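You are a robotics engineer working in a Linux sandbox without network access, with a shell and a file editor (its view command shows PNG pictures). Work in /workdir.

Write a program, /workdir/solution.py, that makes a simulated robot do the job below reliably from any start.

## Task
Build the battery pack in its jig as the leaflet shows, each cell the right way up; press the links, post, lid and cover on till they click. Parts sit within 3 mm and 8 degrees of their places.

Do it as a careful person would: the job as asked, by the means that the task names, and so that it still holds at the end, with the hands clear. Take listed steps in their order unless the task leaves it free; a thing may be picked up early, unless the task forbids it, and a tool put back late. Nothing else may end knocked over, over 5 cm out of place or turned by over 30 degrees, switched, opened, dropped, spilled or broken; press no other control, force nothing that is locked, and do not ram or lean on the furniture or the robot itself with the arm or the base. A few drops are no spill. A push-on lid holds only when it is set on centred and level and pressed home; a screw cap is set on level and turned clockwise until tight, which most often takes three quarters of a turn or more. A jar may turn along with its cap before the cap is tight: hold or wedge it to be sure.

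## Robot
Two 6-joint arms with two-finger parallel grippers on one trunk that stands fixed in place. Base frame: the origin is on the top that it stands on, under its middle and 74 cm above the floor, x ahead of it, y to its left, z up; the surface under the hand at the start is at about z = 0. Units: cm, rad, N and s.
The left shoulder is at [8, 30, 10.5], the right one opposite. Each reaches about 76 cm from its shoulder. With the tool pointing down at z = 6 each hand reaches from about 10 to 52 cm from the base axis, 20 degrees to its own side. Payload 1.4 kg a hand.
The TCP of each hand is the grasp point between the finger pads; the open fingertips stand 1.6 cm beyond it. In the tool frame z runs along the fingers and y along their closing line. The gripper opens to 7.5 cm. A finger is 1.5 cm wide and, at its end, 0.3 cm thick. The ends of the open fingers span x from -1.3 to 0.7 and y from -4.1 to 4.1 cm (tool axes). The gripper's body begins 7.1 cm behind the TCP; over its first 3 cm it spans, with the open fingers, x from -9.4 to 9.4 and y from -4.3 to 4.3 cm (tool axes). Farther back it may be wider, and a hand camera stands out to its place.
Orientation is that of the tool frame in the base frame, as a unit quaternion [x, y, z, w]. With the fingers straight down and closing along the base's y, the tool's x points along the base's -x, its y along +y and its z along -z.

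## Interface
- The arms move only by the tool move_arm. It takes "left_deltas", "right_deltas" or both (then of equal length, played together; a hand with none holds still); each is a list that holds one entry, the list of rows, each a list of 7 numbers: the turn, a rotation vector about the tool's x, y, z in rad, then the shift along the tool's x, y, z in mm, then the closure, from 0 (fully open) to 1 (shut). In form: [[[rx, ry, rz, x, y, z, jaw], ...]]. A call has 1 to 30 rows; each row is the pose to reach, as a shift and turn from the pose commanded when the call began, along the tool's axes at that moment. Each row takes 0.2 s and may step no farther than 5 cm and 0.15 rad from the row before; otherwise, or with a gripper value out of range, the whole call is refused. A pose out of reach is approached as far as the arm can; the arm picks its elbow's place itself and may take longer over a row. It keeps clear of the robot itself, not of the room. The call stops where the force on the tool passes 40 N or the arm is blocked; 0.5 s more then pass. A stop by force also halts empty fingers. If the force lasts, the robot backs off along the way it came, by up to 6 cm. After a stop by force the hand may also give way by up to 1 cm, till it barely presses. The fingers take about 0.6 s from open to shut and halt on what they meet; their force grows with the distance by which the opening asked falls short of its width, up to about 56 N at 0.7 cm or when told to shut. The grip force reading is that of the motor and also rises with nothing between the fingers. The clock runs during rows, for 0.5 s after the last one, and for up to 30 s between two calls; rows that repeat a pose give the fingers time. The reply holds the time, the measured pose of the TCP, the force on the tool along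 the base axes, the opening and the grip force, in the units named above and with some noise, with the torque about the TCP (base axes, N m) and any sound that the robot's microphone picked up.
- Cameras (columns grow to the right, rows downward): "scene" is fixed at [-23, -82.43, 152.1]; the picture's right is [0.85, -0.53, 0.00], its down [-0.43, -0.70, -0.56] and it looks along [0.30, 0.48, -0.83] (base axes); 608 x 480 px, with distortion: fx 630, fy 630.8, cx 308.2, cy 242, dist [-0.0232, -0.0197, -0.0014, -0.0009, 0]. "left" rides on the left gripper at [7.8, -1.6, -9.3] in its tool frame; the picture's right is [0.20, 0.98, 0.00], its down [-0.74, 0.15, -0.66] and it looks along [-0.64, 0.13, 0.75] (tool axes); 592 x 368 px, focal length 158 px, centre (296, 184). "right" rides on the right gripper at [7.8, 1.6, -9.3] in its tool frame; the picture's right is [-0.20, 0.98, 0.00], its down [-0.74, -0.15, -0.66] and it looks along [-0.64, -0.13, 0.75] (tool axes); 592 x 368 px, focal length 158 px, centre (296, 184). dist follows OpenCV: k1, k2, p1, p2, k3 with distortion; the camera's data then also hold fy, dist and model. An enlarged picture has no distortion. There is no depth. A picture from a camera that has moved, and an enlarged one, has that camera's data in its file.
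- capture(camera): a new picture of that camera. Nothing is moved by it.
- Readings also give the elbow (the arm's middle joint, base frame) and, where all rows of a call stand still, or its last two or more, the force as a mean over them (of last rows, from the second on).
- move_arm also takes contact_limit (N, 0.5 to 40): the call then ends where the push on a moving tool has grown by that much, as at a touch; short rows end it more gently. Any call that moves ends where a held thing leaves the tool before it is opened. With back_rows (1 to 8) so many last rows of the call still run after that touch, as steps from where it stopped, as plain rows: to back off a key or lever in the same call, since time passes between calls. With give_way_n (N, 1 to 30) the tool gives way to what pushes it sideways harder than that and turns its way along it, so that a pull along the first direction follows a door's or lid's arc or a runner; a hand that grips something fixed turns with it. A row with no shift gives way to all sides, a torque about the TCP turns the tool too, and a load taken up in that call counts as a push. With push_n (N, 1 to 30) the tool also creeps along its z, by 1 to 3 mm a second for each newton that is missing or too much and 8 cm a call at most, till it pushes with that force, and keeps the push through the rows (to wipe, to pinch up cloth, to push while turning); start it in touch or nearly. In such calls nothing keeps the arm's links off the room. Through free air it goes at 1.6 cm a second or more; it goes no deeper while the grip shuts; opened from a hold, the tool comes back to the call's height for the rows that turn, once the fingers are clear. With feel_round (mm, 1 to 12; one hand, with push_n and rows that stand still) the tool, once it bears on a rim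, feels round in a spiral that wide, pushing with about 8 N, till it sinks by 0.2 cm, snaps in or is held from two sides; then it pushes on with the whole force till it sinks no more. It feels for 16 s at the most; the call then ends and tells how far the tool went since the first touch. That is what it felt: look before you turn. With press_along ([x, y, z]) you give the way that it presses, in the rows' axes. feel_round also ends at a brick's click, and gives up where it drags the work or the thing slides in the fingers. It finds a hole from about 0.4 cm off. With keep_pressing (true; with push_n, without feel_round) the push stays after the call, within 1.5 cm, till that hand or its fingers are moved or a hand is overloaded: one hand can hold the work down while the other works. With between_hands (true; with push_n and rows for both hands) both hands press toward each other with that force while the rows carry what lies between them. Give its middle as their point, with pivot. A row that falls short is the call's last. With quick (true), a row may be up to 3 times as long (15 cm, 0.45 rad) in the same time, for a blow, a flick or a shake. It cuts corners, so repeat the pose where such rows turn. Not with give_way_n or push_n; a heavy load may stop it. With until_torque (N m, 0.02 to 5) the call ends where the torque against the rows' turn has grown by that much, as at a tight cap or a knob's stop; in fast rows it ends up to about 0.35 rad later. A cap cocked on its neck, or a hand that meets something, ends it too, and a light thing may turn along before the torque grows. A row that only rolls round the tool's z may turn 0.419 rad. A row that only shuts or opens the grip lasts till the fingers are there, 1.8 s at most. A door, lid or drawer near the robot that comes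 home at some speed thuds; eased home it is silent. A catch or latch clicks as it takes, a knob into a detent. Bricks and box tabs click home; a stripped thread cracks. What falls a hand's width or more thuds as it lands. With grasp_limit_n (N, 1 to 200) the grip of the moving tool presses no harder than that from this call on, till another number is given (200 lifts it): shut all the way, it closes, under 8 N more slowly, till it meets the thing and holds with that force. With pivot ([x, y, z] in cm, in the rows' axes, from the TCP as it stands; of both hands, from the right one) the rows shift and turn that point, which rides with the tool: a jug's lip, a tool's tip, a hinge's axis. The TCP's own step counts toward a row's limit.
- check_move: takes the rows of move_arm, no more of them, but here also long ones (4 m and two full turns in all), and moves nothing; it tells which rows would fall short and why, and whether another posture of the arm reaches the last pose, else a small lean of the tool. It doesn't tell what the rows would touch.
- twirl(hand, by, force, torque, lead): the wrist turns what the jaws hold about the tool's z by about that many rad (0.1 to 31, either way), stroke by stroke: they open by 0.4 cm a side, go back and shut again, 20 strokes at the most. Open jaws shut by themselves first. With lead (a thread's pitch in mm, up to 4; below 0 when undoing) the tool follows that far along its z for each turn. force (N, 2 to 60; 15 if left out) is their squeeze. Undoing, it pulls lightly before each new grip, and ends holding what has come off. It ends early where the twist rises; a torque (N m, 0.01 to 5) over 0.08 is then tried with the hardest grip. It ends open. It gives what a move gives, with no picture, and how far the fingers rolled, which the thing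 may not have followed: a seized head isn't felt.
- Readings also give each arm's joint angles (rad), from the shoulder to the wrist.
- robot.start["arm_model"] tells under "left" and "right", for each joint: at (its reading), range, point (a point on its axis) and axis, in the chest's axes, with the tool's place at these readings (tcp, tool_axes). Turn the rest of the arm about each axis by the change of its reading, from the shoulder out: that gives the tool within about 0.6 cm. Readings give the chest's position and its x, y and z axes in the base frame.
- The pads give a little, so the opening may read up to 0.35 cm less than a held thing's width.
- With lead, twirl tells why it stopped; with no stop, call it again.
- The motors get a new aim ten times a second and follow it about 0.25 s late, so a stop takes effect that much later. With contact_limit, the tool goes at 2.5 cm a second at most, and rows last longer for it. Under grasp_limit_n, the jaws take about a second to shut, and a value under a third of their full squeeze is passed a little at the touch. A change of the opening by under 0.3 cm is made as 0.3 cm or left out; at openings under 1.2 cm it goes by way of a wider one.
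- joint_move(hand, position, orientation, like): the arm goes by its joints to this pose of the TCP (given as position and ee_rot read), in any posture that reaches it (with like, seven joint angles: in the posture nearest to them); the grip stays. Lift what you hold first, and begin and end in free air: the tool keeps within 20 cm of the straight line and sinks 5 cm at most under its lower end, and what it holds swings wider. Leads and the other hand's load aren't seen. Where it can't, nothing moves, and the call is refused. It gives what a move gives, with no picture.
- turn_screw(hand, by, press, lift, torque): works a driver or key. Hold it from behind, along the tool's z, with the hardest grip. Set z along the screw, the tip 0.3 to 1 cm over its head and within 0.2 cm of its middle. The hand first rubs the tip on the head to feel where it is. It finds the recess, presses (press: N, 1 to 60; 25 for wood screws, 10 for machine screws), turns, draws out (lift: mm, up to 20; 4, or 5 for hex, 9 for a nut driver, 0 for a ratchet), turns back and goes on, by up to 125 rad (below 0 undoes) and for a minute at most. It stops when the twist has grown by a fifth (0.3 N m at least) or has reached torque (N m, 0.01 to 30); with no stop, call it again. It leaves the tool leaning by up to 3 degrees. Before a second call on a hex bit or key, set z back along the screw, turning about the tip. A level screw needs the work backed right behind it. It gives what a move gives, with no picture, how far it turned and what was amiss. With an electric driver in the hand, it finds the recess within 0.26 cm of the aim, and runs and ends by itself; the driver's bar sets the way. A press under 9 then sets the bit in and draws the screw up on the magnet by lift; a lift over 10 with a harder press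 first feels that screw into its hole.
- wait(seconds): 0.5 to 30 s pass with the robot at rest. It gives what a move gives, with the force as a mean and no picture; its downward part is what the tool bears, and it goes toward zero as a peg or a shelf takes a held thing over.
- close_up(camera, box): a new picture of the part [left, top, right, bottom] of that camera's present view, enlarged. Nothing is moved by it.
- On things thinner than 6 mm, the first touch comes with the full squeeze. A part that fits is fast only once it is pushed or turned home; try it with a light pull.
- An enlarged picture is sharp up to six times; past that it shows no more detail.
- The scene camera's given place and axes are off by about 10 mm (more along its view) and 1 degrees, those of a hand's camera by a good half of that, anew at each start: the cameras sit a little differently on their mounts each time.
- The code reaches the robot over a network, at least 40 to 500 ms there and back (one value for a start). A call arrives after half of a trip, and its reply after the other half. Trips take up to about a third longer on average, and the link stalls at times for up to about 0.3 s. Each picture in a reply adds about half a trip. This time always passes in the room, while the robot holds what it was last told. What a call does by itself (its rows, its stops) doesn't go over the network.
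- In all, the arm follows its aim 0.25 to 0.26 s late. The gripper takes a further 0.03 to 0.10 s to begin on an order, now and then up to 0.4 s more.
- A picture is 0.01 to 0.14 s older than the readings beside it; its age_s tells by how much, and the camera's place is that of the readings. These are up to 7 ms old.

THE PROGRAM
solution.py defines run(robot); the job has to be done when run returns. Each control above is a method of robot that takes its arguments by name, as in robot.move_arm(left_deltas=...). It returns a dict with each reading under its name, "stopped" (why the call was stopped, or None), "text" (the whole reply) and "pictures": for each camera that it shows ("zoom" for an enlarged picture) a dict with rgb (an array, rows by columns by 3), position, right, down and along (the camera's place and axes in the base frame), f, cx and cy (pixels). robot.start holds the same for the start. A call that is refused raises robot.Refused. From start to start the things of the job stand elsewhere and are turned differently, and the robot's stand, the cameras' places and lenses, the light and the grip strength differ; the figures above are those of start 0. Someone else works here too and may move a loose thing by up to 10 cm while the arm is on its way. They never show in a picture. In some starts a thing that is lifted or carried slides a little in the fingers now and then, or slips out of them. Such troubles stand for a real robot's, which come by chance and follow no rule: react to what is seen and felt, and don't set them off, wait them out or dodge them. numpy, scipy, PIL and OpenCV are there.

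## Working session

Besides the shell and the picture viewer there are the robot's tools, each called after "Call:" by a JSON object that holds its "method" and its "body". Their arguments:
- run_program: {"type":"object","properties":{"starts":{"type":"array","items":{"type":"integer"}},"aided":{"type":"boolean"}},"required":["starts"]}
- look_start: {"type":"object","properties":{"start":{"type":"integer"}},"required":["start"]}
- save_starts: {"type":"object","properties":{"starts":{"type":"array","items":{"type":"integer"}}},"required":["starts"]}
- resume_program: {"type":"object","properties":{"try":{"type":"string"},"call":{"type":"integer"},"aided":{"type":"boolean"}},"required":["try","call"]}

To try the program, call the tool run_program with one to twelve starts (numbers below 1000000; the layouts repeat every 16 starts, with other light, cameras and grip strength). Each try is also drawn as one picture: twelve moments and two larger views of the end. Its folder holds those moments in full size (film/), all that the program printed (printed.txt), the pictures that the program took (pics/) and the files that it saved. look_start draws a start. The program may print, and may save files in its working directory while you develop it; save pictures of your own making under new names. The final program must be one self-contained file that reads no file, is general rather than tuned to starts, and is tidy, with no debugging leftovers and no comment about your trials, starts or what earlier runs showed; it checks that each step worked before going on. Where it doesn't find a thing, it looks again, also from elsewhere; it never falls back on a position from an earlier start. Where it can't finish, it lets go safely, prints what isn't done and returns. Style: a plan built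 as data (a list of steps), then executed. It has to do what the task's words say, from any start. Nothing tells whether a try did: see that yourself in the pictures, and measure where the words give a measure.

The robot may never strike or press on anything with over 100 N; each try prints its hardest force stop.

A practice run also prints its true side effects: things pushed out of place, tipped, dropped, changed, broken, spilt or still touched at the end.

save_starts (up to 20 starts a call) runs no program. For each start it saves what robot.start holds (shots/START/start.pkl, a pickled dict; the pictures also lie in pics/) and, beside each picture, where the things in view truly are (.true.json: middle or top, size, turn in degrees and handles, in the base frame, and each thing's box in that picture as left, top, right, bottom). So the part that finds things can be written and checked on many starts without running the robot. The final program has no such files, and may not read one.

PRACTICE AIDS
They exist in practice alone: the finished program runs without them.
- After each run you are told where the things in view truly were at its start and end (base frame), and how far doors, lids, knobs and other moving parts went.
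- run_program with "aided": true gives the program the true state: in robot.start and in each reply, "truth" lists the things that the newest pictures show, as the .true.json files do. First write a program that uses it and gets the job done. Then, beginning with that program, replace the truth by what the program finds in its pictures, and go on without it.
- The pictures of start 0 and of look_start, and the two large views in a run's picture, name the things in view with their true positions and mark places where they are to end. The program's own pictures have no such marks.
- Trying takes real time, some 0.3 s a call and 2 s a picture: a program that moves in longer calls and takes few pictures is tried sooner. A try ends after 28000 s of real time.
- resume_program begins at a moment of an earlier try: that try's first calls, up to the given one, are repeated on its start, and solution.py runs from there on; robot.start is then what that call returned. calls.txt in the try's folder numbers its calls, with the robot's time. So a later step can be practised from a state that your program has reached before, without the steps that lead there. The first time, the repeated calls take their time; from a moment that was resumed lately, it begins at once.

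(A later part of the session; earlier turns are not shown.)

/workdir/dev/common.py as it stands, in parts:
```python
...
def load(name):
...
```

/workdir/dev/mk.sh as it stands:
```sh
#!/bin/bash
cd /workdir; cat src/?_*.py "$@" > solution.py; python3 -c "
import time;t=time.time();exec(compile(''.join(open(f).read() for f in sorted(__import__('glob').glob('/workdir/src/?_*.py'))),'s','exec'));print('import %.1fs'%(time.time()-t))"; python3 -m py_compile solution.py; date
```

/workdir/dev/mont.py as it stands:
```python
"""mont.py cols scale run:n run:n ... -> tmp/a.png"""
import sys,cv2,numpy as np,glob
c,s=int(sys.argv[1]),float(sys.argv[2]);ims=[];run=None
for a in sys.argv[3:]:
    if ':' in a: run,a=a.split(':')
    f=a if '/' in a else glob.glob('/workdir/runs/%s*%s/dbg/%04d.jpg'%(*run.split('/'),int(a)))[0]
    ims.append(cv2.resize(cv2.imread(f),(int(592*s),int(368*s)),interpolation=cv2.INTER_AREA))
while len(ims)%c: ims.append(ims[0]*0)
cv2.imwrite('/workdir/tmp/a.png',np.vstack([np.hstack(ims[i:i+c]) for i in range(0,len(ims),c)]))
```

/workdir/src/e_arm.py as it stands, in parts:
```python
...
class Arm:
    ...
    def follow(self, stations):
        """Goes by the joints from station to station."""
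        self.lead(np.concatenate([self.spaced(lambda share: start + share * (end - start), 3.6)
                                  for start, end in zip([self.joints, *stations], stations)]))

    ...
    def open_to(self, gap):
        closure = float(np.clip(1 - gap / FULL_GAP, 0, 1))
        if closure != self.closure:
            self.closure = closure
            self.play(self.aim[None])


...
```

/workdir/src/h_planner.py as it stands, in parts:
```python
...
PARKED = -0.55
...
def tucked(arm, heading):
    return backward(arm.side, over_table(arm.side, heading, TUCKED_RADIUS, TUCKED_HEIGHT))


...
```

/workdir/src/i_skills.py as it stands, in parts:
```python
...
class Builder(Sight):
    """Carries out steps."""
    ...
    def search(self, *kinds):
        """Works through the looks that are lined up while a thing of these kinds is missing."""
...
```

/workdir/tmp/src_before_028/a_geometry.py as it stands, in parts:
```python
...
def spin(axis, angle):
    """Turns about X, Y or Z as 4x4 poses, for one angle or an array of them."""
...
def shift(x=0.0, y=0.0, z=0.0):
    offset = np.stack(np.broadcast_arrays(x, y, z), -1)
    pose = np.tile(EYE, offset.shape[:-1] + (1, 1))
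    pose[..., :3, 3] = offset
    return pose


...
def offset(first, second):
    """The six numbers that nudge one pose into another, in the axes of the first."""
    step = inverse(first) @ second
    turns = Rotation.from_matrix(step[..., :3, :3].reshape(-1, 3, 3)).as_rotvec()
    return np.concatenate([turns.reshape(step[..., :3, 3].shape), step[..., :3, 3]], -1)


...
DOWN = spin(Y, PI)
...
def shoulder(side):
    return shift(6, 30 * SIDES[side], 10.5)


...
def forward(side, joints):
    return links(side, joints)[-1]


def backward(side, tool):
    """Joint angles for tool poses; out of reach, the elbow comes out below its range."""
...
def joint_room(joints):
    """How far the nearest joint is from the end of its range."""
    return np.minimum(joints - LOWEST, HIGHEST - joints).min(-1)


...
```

View /workdir/tmp/a.png

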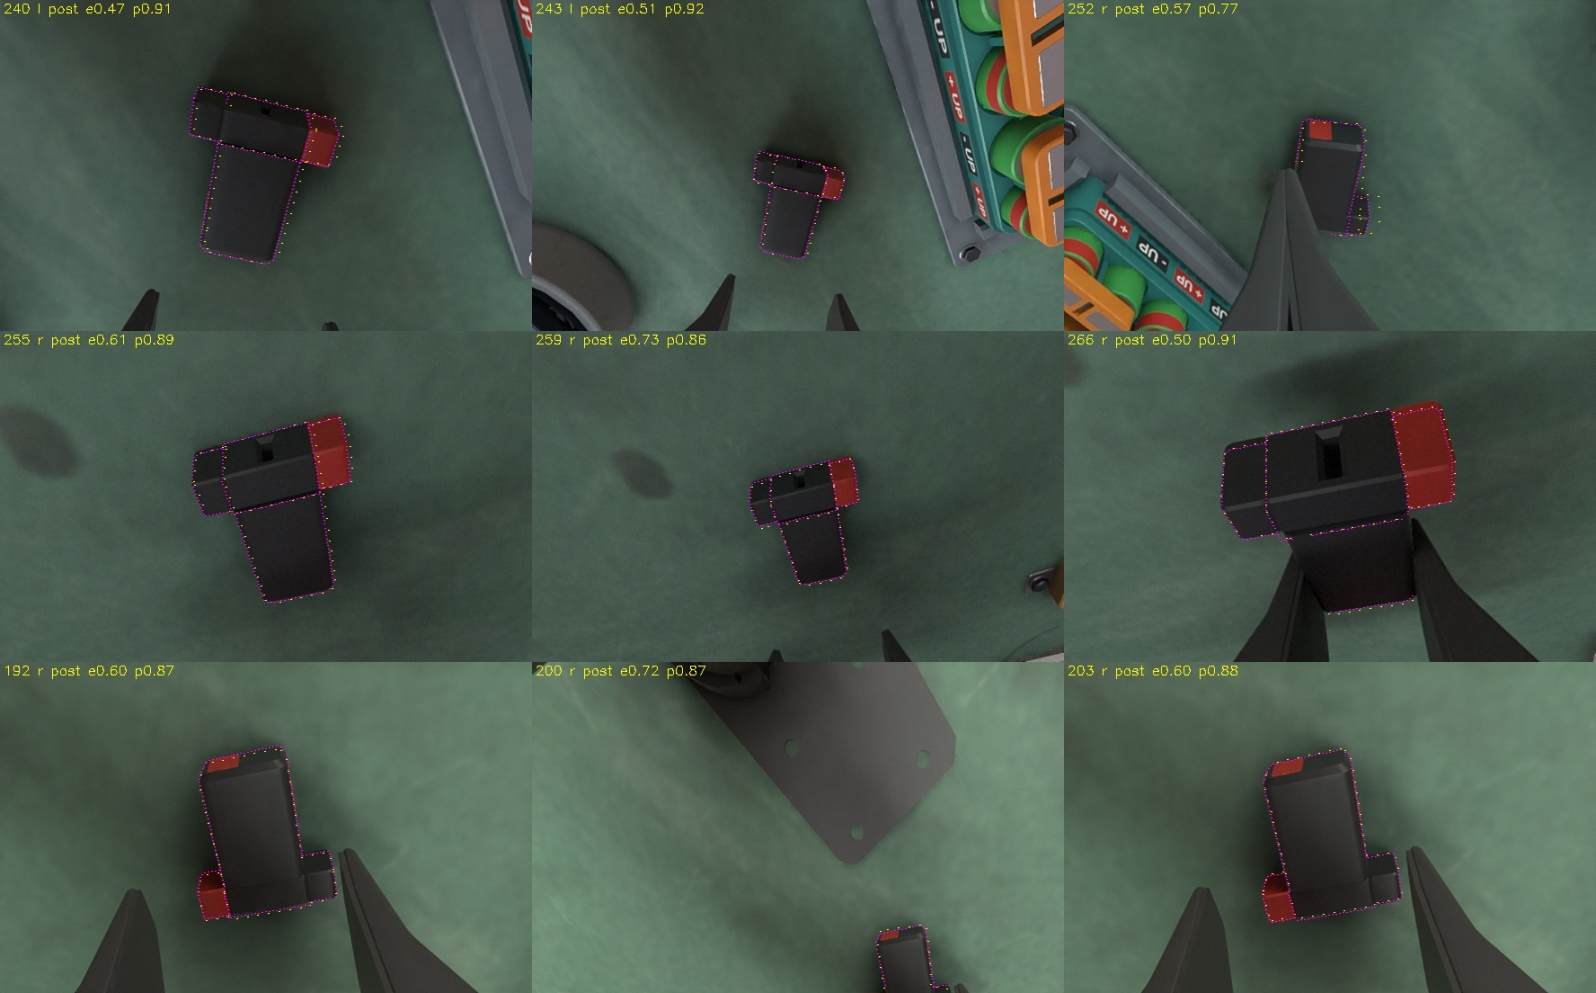

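```bash
cd /workdir && cat > dev/after.py <<'E'
"""after.py RUN PATTERN [k] : numbers of the first pictures taken after the k-th line matching PATTERN"""
import sys,re,glob,os
def after(run,pat,k=0):
    t=0;n=0
    for l in open(run+'/out.txt'):
        m=re.match(r'  P (.) t([\d.]+)',l)
        if m: t=float(m.group(2))
        if re.search(pat,l):
            if n==k: break
            n+=1
    calls=[l.split() for l in open(run+'/calls.txt')]
    i=min((j for j,c in enumerate(calls) if 'move_arm' in c),key=lambda j:abs(float(calls[j][1])-t))
    m=sum('move_arm' not in c for c in calls[:i+1])
    return sorted(glob.glob(run+'/pics/*.png'),key=lambda f:int(os.path.basename(f).split('_')[0]))[m+3:]
if __name__=='__main__': print(' '.join(after(sys.argv[1],sys.argv[2],int(sys.argv[3]))[:int(sys.argv[4])]))
E
python3 dev/mont.py 3 0.9 $(python3 dev/after.py runs/029_start64 ^RECOVER 1 3) $(python3 dev/after.py runs/029_start77 ^RECOVER 1 3)  $(python3 dev/after.py runs/029_start65 ^RECOVER 0 3)  $(python3 dev/after.py runs/029_start73 ^RECOVER 4 3)
```

```text
(no output)
```

View /workdir/tmp/a.png

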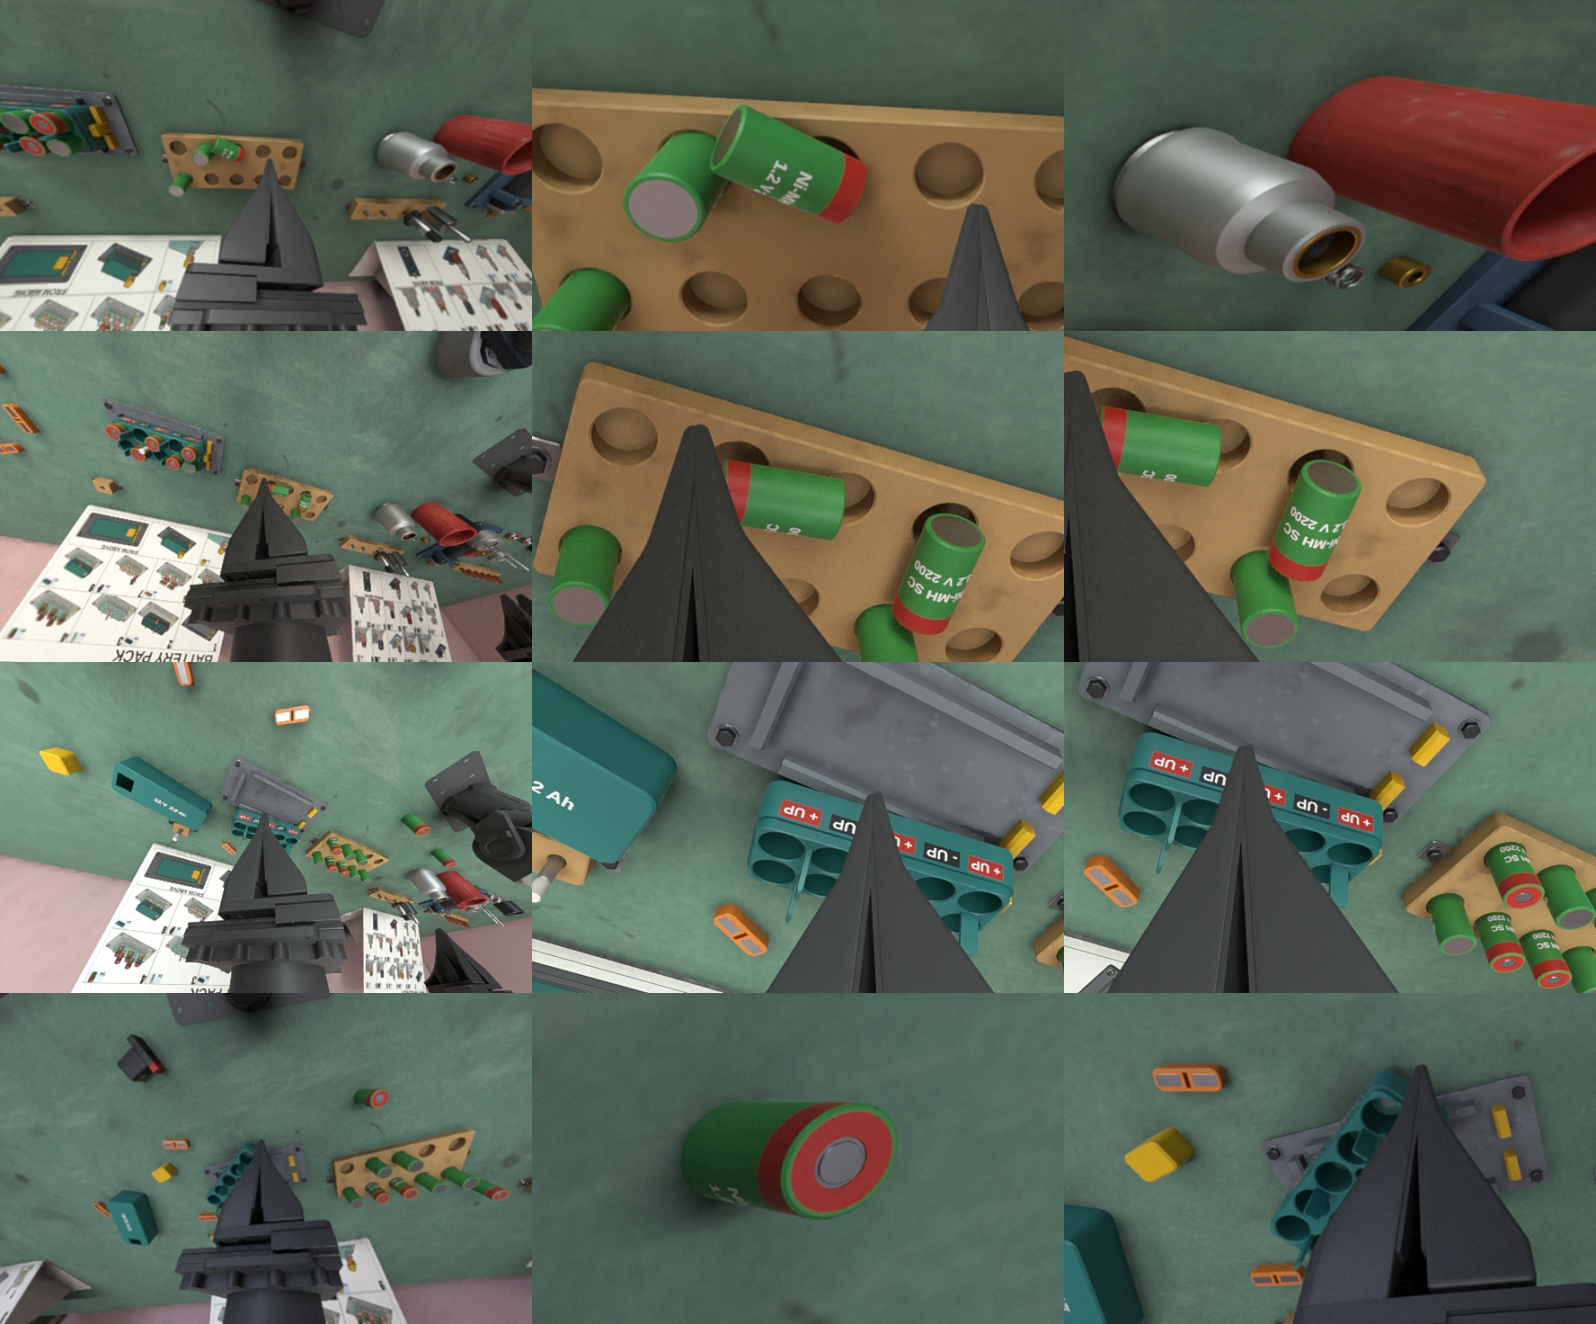

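```bash
cd /workdir && for s in 73 74 64 69 72; do echo "== $s"; grep " jig " runs/029_start$s/out.txt | grep "^  M" | head -12 | cut -c1-130; done
```

```text
== 73
  M 3 r jig e0.54 p0.73 -- (30.70 -32.10 -1.01 y92.9 t0.7) step [ -0.51   0.48  16.15   0.7  -21.36 -10.13]
  M 4 r jig e0.09 p0.86 -- (24.89 -32.66 -0.18 y14.0 t1.8) step [-0.6   1.7  -6.51 -7.5  -9.21 -1.81]
  M 5 r jig e0.75 p0.83 OK (31.00 -32.82 -1.30 y96.0 t3.1) step [ -0.61  -3.    -4.08  -3.87  -6.7  -13.02]
  M 28 r jig e0.65 p0.59 OK (31.39 -32.67 0.28 y97.6 t0.6) step [-0.73  0.21 -0.07 -0.55 -8.04  3.06]
  M 47 r jig e0.68 p0.61 OK (30.82 -32.80 -0.03 y98.1 t0.3) step [ 0.01  0.03  0.04  0.31 -1.04 -0.09]
  M 55 r jig e0.54 p0.65 -- (30.79 -32.85 -0.02 y98.0 t0.2) step [-0.03 -0.04 -0.1  -0.08 -0.48  0.05]
  M 77 r jig e0.56 p0.65 -- (30.74 -32.86 -0.02 y98.1 t0.2) step [-0.01 -0.01 -0.14  0.09 -0.02 -0.01]
  M 99 r jig e0.54 p0.40 -- (30.77 -32.86 -0.02 y98.4 t0.2) step [-0.04  0.03  0.21  0.05 -0.5   0.03]
  M 101 r jig e0.79 p0.43 OK (30.69 -32.87 0.04 y98.2 t0.1) step [-0.13 -0.04 -0.02  0.06  0.36  0.57]
  M 109 r jig e0.80 p0.56 OK (30.78 -32.82 -0.03 y98.2 t0.2) step [-0.03  0.08  0.01  0.34 -0.6  -0.11]
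  M 111 r jig e0.77 p0.56 OK (30.71 -32.87 -0.02 y98.2 t0.2) step [ 0.04  0.05  0.02 -0.07  0.13 -0.04]
  M 123 r jig e0.43 p-0.22 -- (30.75 -32.86 -0.02 y98.2 t0.2) step [-0.02  0.01  0.02  0.01 -0.25 -0.01]
== 74
  M 3 r jig e0.56 p0.80 -- (26.69 -0.77 0.30 y-82.0 t0.4) step [ 0.39  0.05 -0.88  0.36 -1.75  2.95]
  M 4 r jig e0.56 p0.79 -- (26.65 -0.80 0.35 y-82.1 t0.2) step [ 0.21 -0.06  3.32 -7.72 -7.46  3.55]
  M 5 r jig e0.75 p0.79 OK (27.97 -0.41 -1.04 y97.5 t3.0) step [  2.93   0.74  -2.88   2.55 -11.89 -10.39]
  M 27 r jig e0.59 p0.64 -- (27.29 0.82 0.55 y97.0 t0.8) step [-0.42 -0.86  0.03  6.76 -3.94  5.68]
  M 51 r jig e0.56 p0.67 -- (28.01 0.16 0.13 y96.8 t0.2) step [ -0.35  -0.17  -0.18  -0.12 -10.78   1.54]
  M 66 l jig e0.74 p0.83 OK (27.20 0.46 0.50 y101.8 t4.0) step [ 1.44  3.6   4.93  3.04 -3.1   5.31]
  M 74 l jig e0.81 p0.70 OK (27.36 0.69 -0.42 y97.0 t0.8) step [-0.35 -0.83  0.14  5.02 -5.25 -3.89]
  M 81 l jig e0.70 p0.70 OK (26.80 0.13 -0.18 y96.9 t0.3) step [ 0.04 -0.31  0.03 -0.03  0.82 -1.53]
  M 91 l jig e0.86 p0.86 OK (26.65 0.04 -0.03 y96.7 t0.3) step [ 0.12  0.01 -0.19 -0.63  2.47 -0.01]
  M 100 l jig e0.75 p0.99 OK (26.95 0.17 -0.20 y96.8 t0.2) step [ 0.08 -0.02 -0.14 -0.01 -0.37 -1.64]
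  M 102 l jig e0.70 p0.88 OK (26.91 0.15 -0.04 y96.8 t0.2) step [ 0.05  0.05 -0.12 -0.19  0.04  0.03]
  M 105 l jig e0.80 p0.54 OK (26.93 0.09 -0.01 y96.9 t0.3) step [-0.02  0.18  0.03 -0.71 -0.07  0.34]
== 64
  M 3 r jig e0.63 p1.00 OK (27.32 1.89 -0.20 y-78.7 t1.9) step [-1.81  0.7  -6.65 -3.99  6.16 -2.05]
  M 4 r jig e0.63 p1.00 OK (27.32 1.89 -0.20 y-78.8 t2.0) step [ -1.95   0.39  11.73 -10.57  -4.25  -1.99]
  M 5 r jig e0.61 p0.78 -- (27.32 1.89 -0.20 y101.3 t2.0) step [ 1.92 -0.57  2.51  3.81 -1.83 -1.96]
  M 32 r jig e0.44 p0.86 -- (27.66 0.72 -0.26 y-80.3 t0.4) step [-0.4  -0.19 -0.01  1.78 -3.14 -2.59]
  M 47 r jig e0.57 p1.00 -- (26.87 1.06 -0.06 y-79.7 t0.4) step [-0.34  0.07  0.2  -2.76 -9.84 -0.58]
  M 54 l jig e0.72 p0.93 OK (27.44 1.59 -0.63 y-83.0 t2.3) step [-2.16  0.66 -3.1  -6.96 -1.89 -6.28]
  M 56 l jig e0.54 p0.89 -- (28.17 0.50 0.40 y-79.8 t0.7) step [ 0.39 -0.57  0.02  5.02  4.16  4.02]
  M 60 l jig e0.70 p0.94 OK (27.85 0.65 -0.02 y-79.6 t0.3) step [ 0.12  0.28  0.27  2.93  1.43 -0.17]
  M 76 r jig e0.52 p0.95 -- (27.69 1.20 0.02 y-79.8 t0.5) step [-0.03  0.39  0.04 -2.59  0.71  0.19]
  M 89 r jig e0.65 p0.90 OK (27.77 0.99 0.10 y-79.8 t0.2) step [ 0.18 -0.22  0.   -0.43  1.22  1.  ]
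  M 91 r jig e0.51 p0.85 -- (27.79 0.81 0.02 y-80.1 t0.2) step [-0.03 -0.22 -0.25  1.37  1.06  0.22]
== 69
  M 3 r jig e0.80 p0.94 OK (28.31 -8.20 0.10 y-79.4 t0.9) step [-0.8   0.36  0.18 -0.51 -0.67  1.  ]
  M 4 r jig e0.76 p0.76 OK (28.31 -8.20 0.10 y100.6 t0.9) step [ 0.81 -0.35  0.34  0.2   0.16  1.02]
  M 5 r jig e0.26 p0.69 -- (28.41 -8.43 -0.22 y107.9 t4.2) step [ -1.55  -4.   -35.19  18.13  -3.78  -2.17]
  M 29 r jig e0.72 p0.90 OK (27.61 -9.54 -0.46 y-78.0 t1.0) step [-0.88 -0.45 -0.12  5.38 -9.56 -4.58]
  M 49 r jig e0.78 p0.92 OK (28.16 -8.78 -0.19 y-78.2 t0.4) step [-0.21 -0.28  0.03 -0.   -2.46 -1.84]
  M 65 l jig e0.77 p0.81 OK (29.13 -9.21 0.37 y-78.1 t0.5) step [ 0.38 -0.39  0.29  6.33  6.    3.9 ]
  M 70 r jig e0.81 p0.96 OK (28.42 -8.66 0.02 y-78.4 t0.0) step [ 0.11  0.02  0.06 -0.53  0.14  0.36]
  M 76 r jig e0.90 p0.92 OK (28.49 -8.72 -0.04 y-78.3 t0.2) step [ 0.01 -0.15  0.08 -0.03  0.77 -0.2 ]
  M 78 r jig e0.76 p0.89 OK (28.48 -8.86 -0.01 y-78.6 t0.2) step [-0.06 -0.05 -0.22  1.31  0.36  0.11]
  M 123 l jig e0.60 p0.79 -- (28.56 -8.70 0.04 y-78.5 t0.2) step [-0.04 -0.08 -0.03 -0.02  1.32  0.74]
  M 205 r jig e0.00 p0.00 -- (28.44 -8.74 -0.04 y-78.5 t0.1) step [-0.  0. -0. -0.  0.  0.]
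  M 214 r jig e0.77 p0.96 OK (28.49 -8.73 -0.06 y-78.5 t0.1) step [ 0.03  0.01  0.04 -0.07  0.5  -0.27]
== 72
  M 3 r jig e0.48 p0.74 -- (32.26 -31.67 -0.99 y97.0 t1.0) step [-0.52 -0.91  2.5  -5.59 -9.74 -9.94]
  M 4 r jig e0.30 p0.81 -- (25.63 -31.44 0.54 y9.6 t3.7) step [  3.67  -0.39  -4.82 -13.22  -2.75   5.38]
  M 5 r jig e0.08 p0.81 -- (26.98 -32.45 -0.14 y22.9 t1.3) step [ -0.95   0.82  -0.36 -11.83  -7.44  -1.41]
  M 25 r jig e0.69 p0.95 OK (31.42 -33.74 -0.13 y-83.2 t0.4) step [-0.35 -0.16  0.53  0.68  0.73 -1.32]
  M 26 r jig e0.66 p0.72 OK (31.41 -33.73 -0.13 y96.8 t0.4) step [ 0.36  0.17 -2.25 -1.58 -3.19 -1.27]
  M 27 r jig e0.69 p0.95 OK (31.42 -33.74 -0.14 y-83.2 t0.4) step [ -0.34  -0.27  25.35   0.58 -11.26  -1.42]
  M 47 r jig e0.72 p0.89 OK (31.68 -33.64 -0.02 y-83.0 t0.1) step [ 0.06 -0.   -0.02 -0.23  1.41 -0.01]
  M 58 r jig e0.60 p0.90 -- (31.52 -33.71 -0.04 y-82.8 t0.2) step [-0.03 -0.03  0.06 -0.16 -0.08 -0.23]
  M 113 r jig e0.57 p0.93 -- (31.53 -33.83 0.00 y-83.0 t0.2) step [ 0.02 -0.12 -0.14  0.97 -0.17  0.21]
  M 121 r jig e0.51 p0.94 -- (31.54 -33.71 0.01 y-82.8 t0.1) step [ 0.02  0.03  0.02 -0.37  0.01  0.25]
  M 127 r jig e0.77 p0.89 OK (31.65 -33.74 -0.06 y-82.5 t0.2) step [ 0.14 -0.2   0.27 -0.12  1.09 -0.42]
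  M 134 r jig e0.71 p0.89 OK (31.58 -33.78 -0.05 y-82.8 t0.2) step [ 0.08 -0.16 -0.03  0.25  0.28 -0.21]
```

```bash
cd /workdir && for s in 68 71; do echo "== $s"; grep -E "^(NEXT_MOVE|TEXT|TROUBLE|ACCOMPLISH)" runs/029_start$s/out.txt | awk '/ACCOMPLISH plus-up cell 3/,/ACCOMPLISH plus-up cell 5/' | sed -E 's/^TEXT.*_position: (\[[^]]*\]).*left_joint angles: (\[[^]]*\]).*(row [0-9]+.*short.*)/TEXT \2 \3/' | cut -c1-330; done | head -70
```

```text
== 68
ACCOMPLISH plus-up cell 3 ============================== cpu 6.9/51
NEXT_MOVE right cell (31.99 14.25 0.30 y1.3 t0.1) w2.2 tool [32.11 14.07  4.97] tilt 12  drop 0.00 final False cpu 0.2/51
NEXT_MOVE right cell (32.16 13.98 3.25 y-58.8 t0.0) w2.2 tool [ 29.94 -10.14   6.84] tilt 12 (29.91 -10.14 0.64 y-79.9 t0.2) drop 1.45 final True cpu 0.1/53
ACCOMPLISH plus-up cell 4 ============================== cpu 3.6/54
NEXT_MOVE left cell (9.62 19.70 -0.00 y-12.3 t0.1) w2.2 tool [ 9.92 19.8   4.65] tilt 18  drop 0.00 final False cpu 0.1/55
TEXT [1.197, -0.665, 0.0, 2.429, 1.325, 1.192, -1.681] row 3: the arm would meet the robot's body; short by 1.1 cm and 0.0 rad) / right_position: [24.79, -41.47, 17.09] / right_ee_rot: [0.271, 0.963, -0.002, 0.002] / right_ft_force: [0.9, -0.3, -0.4] / right_torque: [-0.01, -0.01, -0.01] / right_finger_gap: 2.81 / right_grip_for
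NEXT_MOVE left cell (9.56 19.65 -0.00 y-12.3 t0.1) w2.2 tool [ 9.34 19.86  4.65] tilt 18  drop 0.00 final False cpu 0.3/57
TEXT [1.374, -0.831, 0.0, 2.532, 1.101, 1.686, 0.572] row 4: the arm would meet the robot's body; short by 0.7 cm and 0.0 rad) / right_position: [24.81, -41.44, 17.05] / right_ee_rot: [0.27, 0.963, -0.001, 0.002] / right_ft_force: [-0.4, 0.6, 0.8] / right_torque: [-0.02, -0.03, 0.01] / right_finger_gap: 2.81 / right_grip_force: 
TEXT [1.374, -0.831, 0.0, 2.532, 1.101, 1.686, 0.572] row 1: the arm would meet the robot's body; short by 1.9 cm and 0.0 rad) / right_position: [24.81, -41.44, 17.05] / right_ee_rot: [0.27, 0.963, -0.001, 0.002] / right_ft_force: [-0.9, 0.8, 0.1] / right_torque: [-0.01, 0.0, -0.01] / right_finger_gap: 2.81 / right_grip_force: 0
TEXT [1.374, -0.831, 0.0, 2.532, 1.101, 1.686, 0.572] row 1: the arm would meet the robot's body; short by 2.0 cm and 0.0 rad) / right_position: [24.81, -41.44, 17.05] / right_ee_rot: [0.27, 0.963, -0.001, 0.002] / right_ft_force: [-0.7, 1.4, -0.2] / right_torque: [0.02, -0.01, -0.01] / right_finger_gap: 2.81 / right_grip_force:
TEXT [1.374, -0.831, 0.0, 2.532, 1.101, 1.686, 0.572] row 1: the arm would meet the robot's body; short by 1.8 cm and 0.0 rad) / right_position: [24.81, -41.44, 17.05] / right_ee_rot: [0.27, 0.963, -0.001, 0.002] / right_ft_force: [0.1, 0.6, -0.4] / right_torque: [-0.05, -0.04, -0.02] / right_finger_gap: 2.81 / right_grip_force:
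TEXT [1.374, -0.831, 0.0, 2.532, 1.101, 1.686, 0.572] row 1: the arm would meet the robot's body; short by 1.9 cm and 0.0 rad) / right_position: [24.81, -41.44, 17.05] / right_ee_rot: [0.27, 0.963, -0.001, 0.002] / right_ft_force: [-0.3, 0.2, 1.1] / right_torque: [-0.05, 0.02, -0.01] / right_finger_gap: 2.81 / right_grip_force: 
TEXT [1.374, -0.831, 0.0, 2.532, 1.101, 1.686, 0.572] row 1: the arm would meet the robot's body; short by 1.0 cm and 0.0 rad) / right_position: [24.81, -41.44, 17.05] / right_ee_rot: [0.27, 0.963, -0.001, 0.002] / right_ft_force: [-0.2, 0.8, 0.2] / right_torque: [-0.02, 0.01, -0.03] / right_finger_gap: 2.81 / right_grip_force: 
NEXT_MOVE left cell (9.64 19.69 -0.00 y-12.3 t0.2) w2.2 tool [ 9.36 19.59  4.65] tilt 18  drop 0.00 final False cpu 0.3/61
TEXT [1.436, -0.674, 0.0, 2.428, 1.339, 1.817, 1.71] row 2: the arm would meet the robot's body; short by 0.4 cm and 0.0 rad) / right_position: [24.83, -41.44, 17.05] / right_ee_rot: [0.27, 0.963, -0.001, 0.002] / right_ft_force: [1.0, -0.1, 1.1] / right_torque: [-0.01, -0.01, 0.01] / right_finger_gap: 2.81 / right_grip_force: 0
NEXT_MOVE right cell (9.57 19.77 -0.00 y-12.3 t0.2) w2.2 tool [ 9.73 19.29  4.56] tilt 30  drop 0.00 final False cpu 0.1/62
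TEXT [-0.552, -0.012, 0.0, 1.66, 1.499, 1.574, -0.003] row 2: the arm would meet the robot's body; short by 0.6 cm and 0.0 rad) / right joints allow a turn about the tool's z of: [2.443, -1.745] / chest position: [0.01, -0.01, 10.49] / chest axes: [[1.0, 0.0, 0.0], [0.0, 1.0, 0.0], [0.0, 0.0, 1.0]]
NEXT_MOVE right cell (9.41 19.88 -0.00 y-12.3 t0.2) w2.2 tool [ 9.92 19.43  4.44] tilt 42  drop 0.00 final False cpu 0.2/64
TEXT [-0.555, -0.012, 0.0, 1.658, 1.501, 1.573, -0.005] row 3: the arm would meet the robot's body; short by 0.7 cm and 0.0 rad) / right joints allow a turn about the tool's z of: [2.967, -1.047] / chest position: [0.01, -0.01, 10.49] / chest axes: [[1.0, 0.0, 0.0], [0.0, 1.0, 0.0], [0.0, 0.0, 1.0]]
NEXT_MOVE right cell (9.49 19.94 0.00 y-12.3 t0.2) w2.2 tool [ 9.73 19.23  4.37] tilt 48  drop 0.00 final False cpu 0.2/66
TEXT [-0.555, -0.012, 0.0, 1.658, 1.501, 1.573, -0.007] row 1: the arm would meet the robot's body; short by 0.5 cm and 0.0 rad) / right joints allow a turn about the tool's z of: [2.269, 0.0] / chest position: [0.01, -0.01, 10.49] / chest axes: [[1.0, 0.0, 0.0], [0.0, 1.0, 0.0], [0.0, 0.0, 1.0]]
NEXT_MOVE right cell (9.46 19.97 0.01 y-12.3 t0.2) w2.2 tool [ 9.63 19.49  4.57] tilt 30  drop 0.00 final False cpu 0.2/67
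TEXT [-0.559, -0.012, 0.0, 1.658, 1.501, 1.571, -0.007] row 2: the arm would meet the robot's body; short by 1.1 cm and 0.0 rad) / right joints allow a turn about the tool's z of: [2.443, -1.745] / chest position: [0.01, -0.01, 10.49] / chest axes: [[1.0, 0.0, 0.0], [0.0, 1.0, 0.0], [0.0, 0.0, 1.0]]
NEXT_MOVE left cell (9.45 19.91 0.00 y-12.3 t0.3) w2.2 tool [ 9.76 20.    4.65] tilt 18  drop 0.00 final False cpu 0.2/68
TEXT [1.203, -0.674, 0.0, 2.433, 1.328, 1.196, -1.67] row 2: the arm would meet the robot's body; short by 0.5 cm and 0.0 rad) / right_position: [24.67, -41.36, 17.08] / right_ee_rot: [0.273, 0.962, -0.005, 0.0] / right_ft_force: [1.4, -0.2, -0.2] / right_torque: [-0.01, -0.07, 0.01] / right_finger_gap: 3.71 / right_grip_force: 
NEXT_MOVE right cell (9.50 19.70 0.00 y-12.3 t0.3) w2.2 tool [ 9.32 19.62  4.68] tilt 12  drop 0.00 final False cpu 0.2/71
TEXT [-0.552, -0.012, 0.0, 1.672, 1.496, 1.566, -0.003] row 3: the arm would meet the robot's body; short by 0.4 cm and 0.0 rad) / right joints allow a turn about the tool's z of: [0.524, 0.0] / chest position: [0.01, -0.01, 10.49] / chest axes: [[1.0, 0.0, 0.0], [0.0, 1.0, 0.0], [0.0, 0.0, 1.0]]
NEXT_MOVE left cell (9.54 19.78 0.00 y-12.3 t0.2) w2.2 tool [ 9.33 19.99  4.65] tilt 18  drop 0.00 final False cpu 0.2/72
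TEXT [1.381, -0.831, 0.0, 2.543, 1.089, 1.696, 0.578] row 4: the arm would meet the robot's body; short by 0.5 cm and 0.0 rad) / right_position: [24.69, -41.37, 16.85] / right_ee_rot: [0.271, 0.963, 0.0, 0.002] / right_ft_force: [0.9, 1.4, 0.5] / right_torque: [0.0, 0.05, 0.03] / right_finger_gap: 3.71 / right_grip_force: 0.0 / 
TEXT [1.381, -0.831, 0.0, 2.543, 1.089, 1.696, 0.578] row 1: the arm would meet the robot's body; short by 1.6 cm and 0.017 rad) / right_position: [24.69, -41.37, 16.85] / right_ee_rot: [0.271, 0.963, 0.0, 0.002] / right_ft_force: [1.0, 0.8, 1.1] / right_torque: [0.01, 0.04, 0.03] / right_finger_gap: 3.71 / right_grip_force: 0.1
TEXT [1.381, -0.831, 0.0, 2.543, 1.089, 1.696, 0.578] row 1: the arm would meet the robot's body; short by 1.7 cm and 0.017 rad) / right_position: [24.68, -41.37, 16.85] / right_ee_rot: [0.271, 0.963, 0.0, 0.002] / right_ft_force: [1.7, -0.5, 0.4] / right_torque: [-0.01, -0.02, 0.0] / right_finger_gap: 3.71 / right_grip_force: 0
TEXT [1.381, -0.831, 0.0, 2.543, 1.089, 1.696, 0.578] row 1: the arm would meet the robot's body; short by 1.6 cm and 0.017 rad) / right_position: [24.68, -41.37, 16.85] / right_ee_rot: [0.271, 0.963, 0.0, 0.002] / right_ft_force: [1.4, -0.3, 1.0] / right_torque: [0.02, 0.02, 0.02] / right_finger_gap: 3.71 / right_grip_force: 0.
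TEXT [1.381, -0.831, 0.0, 2.543, 1.089, 1.696, 0.578] row 1: the arm would meet the robot's body; short by 1.7 cm and 0.017 rad) / right_position: [24.68, -41.37, 16.85] / right_ee_rot: [0.271, 0.963, 0.0, 0.002] / right_ft_force: [1.2, 0.5, 0.9] / right_torque: [0.02, -0.01, 0.03] / right_finger_gap: 3.71 / right_grip_force: 0.
TEXT [1.381, -0.831, 0.0, 2.543, 1.089, 1.696, 0.578] row 1: the arm would meet the robot's body; short by 0.7 cm and 0.0 rad) / right_position: [24.68, -41.37, 16.85] / right_ee_rot: [0.271, 0.963, 0.0, 0.002] / right_ft_force: [1.2, -0.5, 1.7] / right_torque: [0.0, -0.01, 0.01] / right_finger_gap: 3.71 / right_grip_force: 0.1 
NEXT_MOVE left cell (9.63 19.75 -0.00 y-12.3 t0.2) w2.2 tool [ 9.35 19.65  4.65] tilt 18  drop 0.00 final False cpu 0.3/75
TEXT [1.426, -0.675, 0.0, 2.431, 1.34, 1.813, 1.703] row 2: the arm would meet the robot's body; short by 0.6 cm and 0.017 rad) / right_position: [24.73, -41.38, 16.82] / right_ee_rot: [0.27, 0.963, -0.001, 0.002] / right_ft_force: [0.5, 0.5, 0.2] / right_torque: [0.03, 0.0, 0.0] / right_finger_gap: 3.71 / right_grip_force: 0.2 
NEXT_MOVE right cell (9.55 19.80 -0.00 y-12.3 t0.2) w2.2 tool [ 9.46 19.31  4.56] tilt 30  drop 0.00 final False cpu 0.2/77
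TEXT [-0.557, -0.014, 0.0, 1.663, 1.497, 1.573, -0.003] row 2: the arm would meet the robot's body; short by 0.8 cm and 0.0 rad) / right joints allow a turn about the tool's z of: [1.92, 0.0] / chest position: [0.01, -0.01, 10.49] / chest axes: [[1.0, 0.0, 0.0], [0.0, 1.0, 0.0], [0.0, 0.0, 1.0]]
NEXT_MOVE right cell (9.54 19.81 -0.00 y-12.3 t0.2) w2.2 tool [ 9.99 19.4   4.51] tilt 36  drop 0.00 final False cpu 0.1/79
TEXT [-0.559, -0.014, 0.0, 1.663, 1.499, 1.573, -0.005] row 3: the arm would meet the robot's body; short by 0.9 cm and 0.0 rad) / right joints allow a turn about the tool's z of: [0.0, -0.175] / chest position: [0.01, -0.01, 10.49] / chest axes: [[1.0, 0.0, 0.0], [0.0, 1.0, 0.0], [0.0, 0.0, 1.0]]
TEXT [-0.559, -0.014, 0.0, 1.663, 1.499, 1.571, -0.005] row 1: the arm would meet the robot's body; short by 1.3 cm and 0.035 rad) / right joints allow a turn about the tool's z of: [0.0, -0.175] / chest position: [0.01, -0.01, 10.49] / chest axes: [[1.0, 0.0, 0.0], [0.0, 1.0, 0.0], [0.0, 0.0, 1.0]]
TEXT [-0.559, -0.014, 0.0, 1.663, 1.499, 1.571, -0.005] row 1: the arm would meet the robot's body; short by 1.5 cm and 0.017 rad) / right joints allow a turn about the tool's z of: [0.0, -0.175] / chest position: [0.01, -0.01, 10.49] / chest axes: [[1.0, 0.0, 0.0], [0.0, 1.0, 0.0], [0.0, 0.0, 1.0]]
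TEXT [-0.559, -0.014, 0.0, 1.663, 1.499, 1.571, -0.005] row 1: the arm would meet the robot's body; short by 1.3 cm and 0.017 rad) / right joints allow a turn about the tool's z of: [0.0, -0.175] / chest position: [0.01, -0.01, 10.49] / chest axes: [[1.0, 0.0, 0.0], [0.0, 1.0, 0.0], [0.0, 0.0, 1.0]]
TEXT [-0.559, -0.014, 0.0, 1.663, 1.499, 1.571, -0.005] row 1: the arm would meet the robot's body; short by 1.4 cm and 0.017 rad) / right joints allow a turn about the tool's z of: [0.0, -0.175] / chest position: [0.01, -0.01, 10.49] / chest axes: [[1.0, 0.0, 0.0], [0.0, 1.0, 0.0], [0.0, 0.0, 1.0]]
TEXT [-0.559, -0.014, 0.0, 1.663, 1.499, 1.571, -0.005] row 1: the arm would meet the robot's body; short by 0.3 cm and 0.017 rad) / right joints allow a turn about the tool's z of: [0.0, -0.175] / chest position: [0.01, -0.01, 10.49] / chest axes: [[1.0, 0.0, 0.0], [0.0, 1.0, 0.0], [0.0, 0.0, 1.0]]
NEXT_MOVE right cell (9.59 19.44 2.03 y137.5 t1.6) w2.2 tool [ 27.95 -13.97   6.1 ] tilt 36 (27.81 -13.25 0.67 y-79.9 t0.2) drop 0.00 final True cpu 0.1/80
ACCOMPLISH plus-up cell 5 ============================== cpu 27.7/82
== 71
ACCOMPLISH plus-up cell 3 ============================== cpu 4.6/48
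NEXT_MOVE left cell (6.72 18.23 -0.00 y-32.7 t0.1) w2.2 tool [ 6.63 18.29  4.69] tilt 6  drop 0.00 final False cpu 0.3/49
TEXT [1.389, -0.552, 0.0, 2.398, 1.208, 1.625, 0.827] row 2: the arm would meet the robot's body; short by 0.8 cm and 0.0 rad) / right_position: [24.44, -41.26, 17.19] / right_ee_rot: [0.277, 0.961, 0.001, 0.004] / right_ft_force: [0.7, -0.3, 0.7] / right_torque: [-0.03, -0.01, 0.0] / right_finger_gap: 1.44 / right_grip_force: 0
NEXT_MOVE left cell (6.70 18.17 -0.02 y-32.7 t0.0) w2.2 tool [ 6.6  18.18  4.67] tilt 6  drop 0.00 final False cpu 0.3/53
TEXT [1.353, -0.607, 0.0, 2.423, 1.271, 1.646, 1.312] row 2: the arm would meet the robot's body; short by 1.0 cm and 0.017 rad) / right_position: [24.47, -41.28, 17.2] / right_ee_rot: [0.273, 0.962, 0.001, 0.004] / right_ft_force: [-1.0, 0.0, -0.6] / right_torque: [-0.02, 0.04, 0.0] / right_finger_gap: 1.44 / right_grip_force: 
NEXT_MOVE right cell (6.67 18.16 -0.03 y-32.7 t0.1) w2.2 tool [ 7.17 17.85  4.48] tilt 36  drop 0.00 final False cpu 0.3/55
TEXT [-0.557, -0.017, 0.0, 1.663, 1.496, 1.567, -0.007] row 1: the arm would meet the robot's body; short by 0.4 cm and 0.0 rad) / right joints allow a turn about the tool's z of: [0.0, -1.047] / chest position: [-0.01, 0.02, 10.49] / chest axes: [[1.0, 0.0, 0.0], [0.0, 1.0, 0.0], [0.0, 0.0, 1.0]]
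NEXT_MOVE left cell (6.43 18.38 -0.03 y-32.7 t0.2) w2.2 tool [ 6.4  18.47  4.67] tilt 6  drop 0.00 final False cpu 0.2/57
TEXT [1.463, -0.517, 0.0, 2.442, 1.1, 1.583, 0.382] row 4: the arm would meet the robot's body; short by 1.0 cm and 0.0 rad) / right_position: [24.59, -41.48, 17.45] / right_ee_rot: [0.273, 0.962, -0.011, -0.001] / right_ft_force: [0.6, -0.4, 0.3] / right_torque: [0.03, 0.0, -0.02] / right_finger_gap: 3.74 / right_grip_force: 0.
TEXT [1.463, -0.517, 0.0, 2.449, 1.093, 1.583, 0.382] row 1: the arm would meet the robot's body; short by 1.1 cm and 0.017 rad) / right_position: [24.59, -41.48, 17.45] / right_ee_rot: [0.273, 0.962, -0.011, -0.001] / right_ft_force: [0.9, -0.8, 0.0] / right_torque: [-0.01, -0.02, 0.02] / right_finger_gap: 3.74 / right_grip_for
TEXT [1.463, -0.517, 0.0, 2.45, 1.093, 1.583, 0.382] row 1: the arm would meet the robot's body; short by 1.2 cm and 0.017 rad) / right_position: [24.59, -41.48, 17.45] / right_ee_rot: [0.273, 0.962, -0.011, -0.001] / right_ft_force: [0.0, -0.2, -0.5] / right_torque: [0.03, -0.04, 0.02] / right_finger_gap: 3.74 / right_grip_forc
TEXT [1.47, -0.518, 0.0, 2.494, 1.03, 1.585, 0.391] row 1: the arm would meet the robot's body; short by 0.4 cm and 0.0 rad) / right_position: [24.59, -41.48, 17.45] / right_ee_rot: [0.274, 0.962, -0.01, -0.001] / right_ft_force: [1.6, -0.2, 0.4] / right_torque: [-0.01, -0.04, 0.01] / right_finger_gap: 3.74 / right_grip_force: 0
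TEXT [1.47, -0.518, 0.0, 2.494, 1.03, 1.585, 0.391] row 1: the arm would meet the robot's body; short by 0.5 cm and 0.0 rad) / right_position: [24.59, -41.48, 17.45] / right_ee_rot: [0.274, 0.962, -0.01, -0.001] / right_ft_force: [0.4, -0.8, 0.3] / right_torque: [0.01, -0.03, -0.02] / right_finger_gap: 3.74 / right_grip_force: 0
NEXT_MOVE left cell (6.57 18.35 2.81 y-62.8 t0.3) w2.2 tool [29.17 -1.14  6.56] tilt 7 (29.17 -1.13 0.62 y-83.1 t0.1) drop 1.45 final True cpu 0.1/59
ACCOMPLISH plus-up cell 4 ============================== cpu 12.5/61
NEXT_MOVE left cell (13.83 30.55 0.00 y6.8 t0.0) w2.2 tool [14.23 30.85  4.57] tilt 30  drop 0.00 final False cpu 6.0/68
TEXT [-0.45, -0.108, 0.0, 2.328, 1.408, 1.452, 0.173] row 4: the arm would meet the robot's body; short by 0.5 cm and 0.017 rad) / right_position: [24.49, -41.48, 17.44] / right_ee_rot: [0.274, 0.962, -0.01, -0.001] / right_ft_force: [-0.3, -0.6, 0.3] / right_torque: [0.01, -0.02, -0.01] / right_finger_gap: 3.74 / right_grip_for
TEXT [-0.45, -0.106, 0.0, 2.33, 1.405, 1.45, 0.171] row 1: the arm would meet the robot's body; short by 0.5 cm and 0.017 rad) / right_position: [24.49, -41.48, 17.44] / right_ee_rot: [0.274, 0.962, -0.01, -0.001] / right_ft_force: [0.5, -0.2, 0.6] / right_torque: [0.06, -0.04, 0.02] / right_finger_gap: 3.74 / right_grip_force: 
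NEXT_MOVE left cell (13.85 30.53 0.01 y6.8 t0.0) w2.2 tool [14.25 30.83  4.57] tilt 30  drop 0.00 final False cpu 8.1/77
TEXT [-0.463, -0.113, 0.0, 2.327, 1.408, 1.459, 0.169] row 4: the arm would meet the robot's body; short by 0.6 cm and 0.017 rad) / right_position: [24.6, -41.38, 17.49] / right_ee_rot: [0.271, 0.963, -0.012, -0.002] / right_ft_force: [-1.0, 0.6, -1.8] / right_torque: [-0.02, -0.05, 0.01] / right_finger_gap: 3.74 / right_grip_fo
TEXT [-0.461, -0.115, 0.0, 2.334, 1.405, 1.456, 0.169] row 1: the arm would meet the robot's body; short by 0.5 cm and 0.017 rad) / right_position: [24.6, -41.38, 17.49] / right_ee_rot: [0.271, 0.963, -0.012, -0.002] / right_ft_force: [-1.2, 0.1, -2.5] / right_torque: [-0.01, -0.02, 0.02] / right_finger_gap: 3.74 / right_grip_fo
```

```bash
cd /workdir && cat > tmp/x7.py <<'E'
import re
def run(robot):
    w = Builder(robot); out = []
    for a, o in (w.arms, w.arms[::-1]):
        o.follow([tucked(o, PARKED)]); a.follow([tucked(a, 1.0)]); a.open_to(0)
        for x in (2, 5, 8, 11, 14):
            for y in np.arange(-24, 25, 3.0):
                for tilt in (0, 0.35, 0.7):
                    d = np.array([x, y]) - shoulder(a.side)[:2, 3]; h = math.atan2(d[1], d[0])
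                    T = [shift(x, y, z) @ spin(Z, h) @ spin(Y, -tilt) @ DOWN for z in (14, 1.0)]
                    if joint_room(backward(a.side, np.array(T))).min() > 0.03: break
                else: continue
                rows = [(offset(forward(a.side, a.aim), t) * [1, 1, 1, 10, 10, 10]).tolist() + [1.0] for t in T]
                t = robot.check_move(**{a.side + '_deltas': [rows]})['text']
                out.append((a.side, x, y, tilt, t))
    pickle.dump(out, open('probe.pkl', 'wb'))
E
dev/mk.sh dev/hooks.py tmp/x7.py
```

```text
import 1.1s
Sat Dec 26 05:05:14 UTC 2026
```

Call:
{"method": "run_program", "body": {"starts": [47], "aided": true}}

```text
start 47: the program ran to its end; ended at 56 s after 158 calls; force stops 0; side effects: none; picture: runs/030_start47/film.png
truly, at the start (base frame, cm): pack base middle [38.7, 3.4, 2.7], turned -55.0 degrees; green cell middle [25.1, 29.9, 2.5], turned -81.0 degrees; green cell middle [26.4, 21.6, 2.5], turned -81.0 degrees; green cell middle [25.8, 25.7, 2.5], turned -81.0 degrees; green cell middle [27.1, 17.4, 2.5], turned -81.0 degrees; green cell middle [21.0, 4.8, 2.2], turned 64.0 degrees; green cell middle [30.5, 30.7, 2.5], turned -81.0 degrees; green cell middle [42.7, 23.8, 2.2], turned -112.0 degrees; green cell middle [31.1, 26.6, 2.5], turned -81.0 degrees; green cell middle [38.6, 18.2, 2.2], turned 156.0 degrees; green cell middle [33.1, 14.1, 2.5], turned -81.0 degrees; heat sensor middle [45.2, -15.9, 2.4], turned -81.0 degrees; cell link middle [17.7, -14.7, 0.5], turned 86.0 degrees; cell link middle [29.7, -40.6, 0.5], turned 41.0 degrees; cell link middle [37.3, -37.1, 0.5], turned 25.0 degrees; cell link middle [19.3, -8.2, 0.5], turned 172.0 degrees
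truly, at the end (base frame, cm): pack base middle [38.7, 3.4, 2.7], turned -55.0 degrees; green cell middle [25.1, 29.9, 2.5], turned -81.0 degrees; green cell middle [26.4, 21.6, 2.5], turned -81.0 degrees; green cell middle [25.8, 25.7, 2.5], turned -81.0 degrees; green cell middle [27.1, 17.4, 2.5], turned -81.0 degrees; green cell middle [21.0, 4.8, 2.2], turned 64.0 degrees; green cell middle [30.5, 30.7, 2.5], turned -81.0 degrees; green cell middle [42.7, 23.8, 2.2], turned -112.0 degrees; green cell middle [31.1, 26.6, 2.5], turned -81.0 degrees; green cell middle [38.6, 18.2, 2.2], turned 156.0 degrees; green cell middle [33.1, 14.1, 2.5], turned -81.0 degrees; heat sensor middle [45.2, -15.9, 2.4], turned -81.0 degrees; cell link middle [17.7, -14.7, 0.5], turned 86.0 degrees; cell link middle [29.7, -40.6, 0.5], turned 41.0 degrees; cell link middle [37.3, -37.1, 0.5], turned 25.0 degrees; cell link middle [19.3, -8.2, 0.5], turned 172.0 degrees
```

```bash
cd /workdir && python3 - <<'E'
import pickle,re
out=pickle.load(open('runs/030_start47/probe.pkl','rb'))
print(out[0][-1]);print(out[10][-1])
for side in ('left','right'):
    print(side)
    for x in (2,5,8,11,14):
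        row=[]
        for y in range(-24,25,3):
            o=[o for o in out if o[:3]==(side,x,y)]
            if not o: row.append('   .  ');continue
            t=o[0][-1];m=re.search(r'row (\d+): ([^;]*); short by ([\d.]+)',t)
            row.append('  ok  ' if not m else '%s%s%4.1f'%(m.group(1),'B' if 'body' in m.group(2) else 'O' if 'other' in m.group(2) else '?',float(m.group(3))))
        print('%2d'%x,' '.join(row))
    print('  ',' '.join('%4d  '%y for y in range(-24,25,3)))
E
```

```text
left hand would fall short: row 2 (row 2: the arm would meet the robot's body; short by 6.9 cm and 0.0 rad; no clear posture reaches the last pose from here)
left hand would fall short: row 1, 2 (row 1: the arm would meet the other arm; short by 0.9 cm and 0.017 rad; no clear posture reaches the last pose from here)
left
 2 2B 6.9 2B 6.9 2B 3.3 2B 3.1 2B 7.8 2B 3.6 2B 4.0 2B11.4 2B12.9 1B 0.6    .      .      .      .      .      .      .  
 5 1O 0.9 2B 6.9 2B 6.7 2B 2.1 2B 3.0 2B 2.3 2B 1.9 2B 5.8 2B 6.0 2B 5.3 2B 5.1 2B 6.4 2B 1.1 2B 4.7 2B 7.7 2B12.6    .  
 8 1O 1.1 2B 7.0 2B 6.5 2B 0.4   ok     ok     ok     ok     ok     ok     ok     ok     ok   2B 4.9 2B 7.7 2B12.6    .  
11 1O 0.3 2B 2.5 2B 1.1   ok     ok     ok     ok     ok     ok     ok     ok     ok     ok   2B 3.2 2B 6.6 2B 9.2 2B12.7
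14 2O 0.4   ok     ok     ok     ok     ok     ok     ok     ok     ok     ok     ok     ok     ok   2B 5.3 2B 7.8 2B 9.6
    -24    -21    -18    -15    -12     -9     -6     -3      0      3      6      9     12     15     18     21     24  
right
 2    .      .      .      .      .      .      .   1B 0.5 2B12.9 2B10.2 2B 4.0 2B 2.9 2B 7.4 2B 4.4 2B 2.8 2B 6.7 2B 6.7
 5    .   2B12.9 2B 7.7 2B 4.9   ok   2B 6.2 2B 4.7 2B 5.1 2B 5.8 2B 3.7 2B 1.7 2B 2.1 2B 2.5 2B 2.3 2B 6.4 2B 6.8 1O 0.4
 8    .   2B12.9 2B 7.7 2B 4.1   ok     ok     ok     ok     ok     ok     ok     ok     ok     ok   2B 6.3 2B 6.8 1O 0.5
11 1B 0.5 2B 9.5 2B 6.7 2B 2.7   ok     ok     ok     ok     ok     ok     ok     ok     ok     ok   2B 0.9 2B 2.3 2O 8.6
14 2B 9.7 2B 7.6 2B 5.4   ok     ok     ok     ok     ok     ok     ok     ok     ok     ok     ok     ok     ok   2O 0.5
    -24    -21    -18    -15    -12     -9     -6     -3      0      3      6      9     12     15     18     21     24  
```

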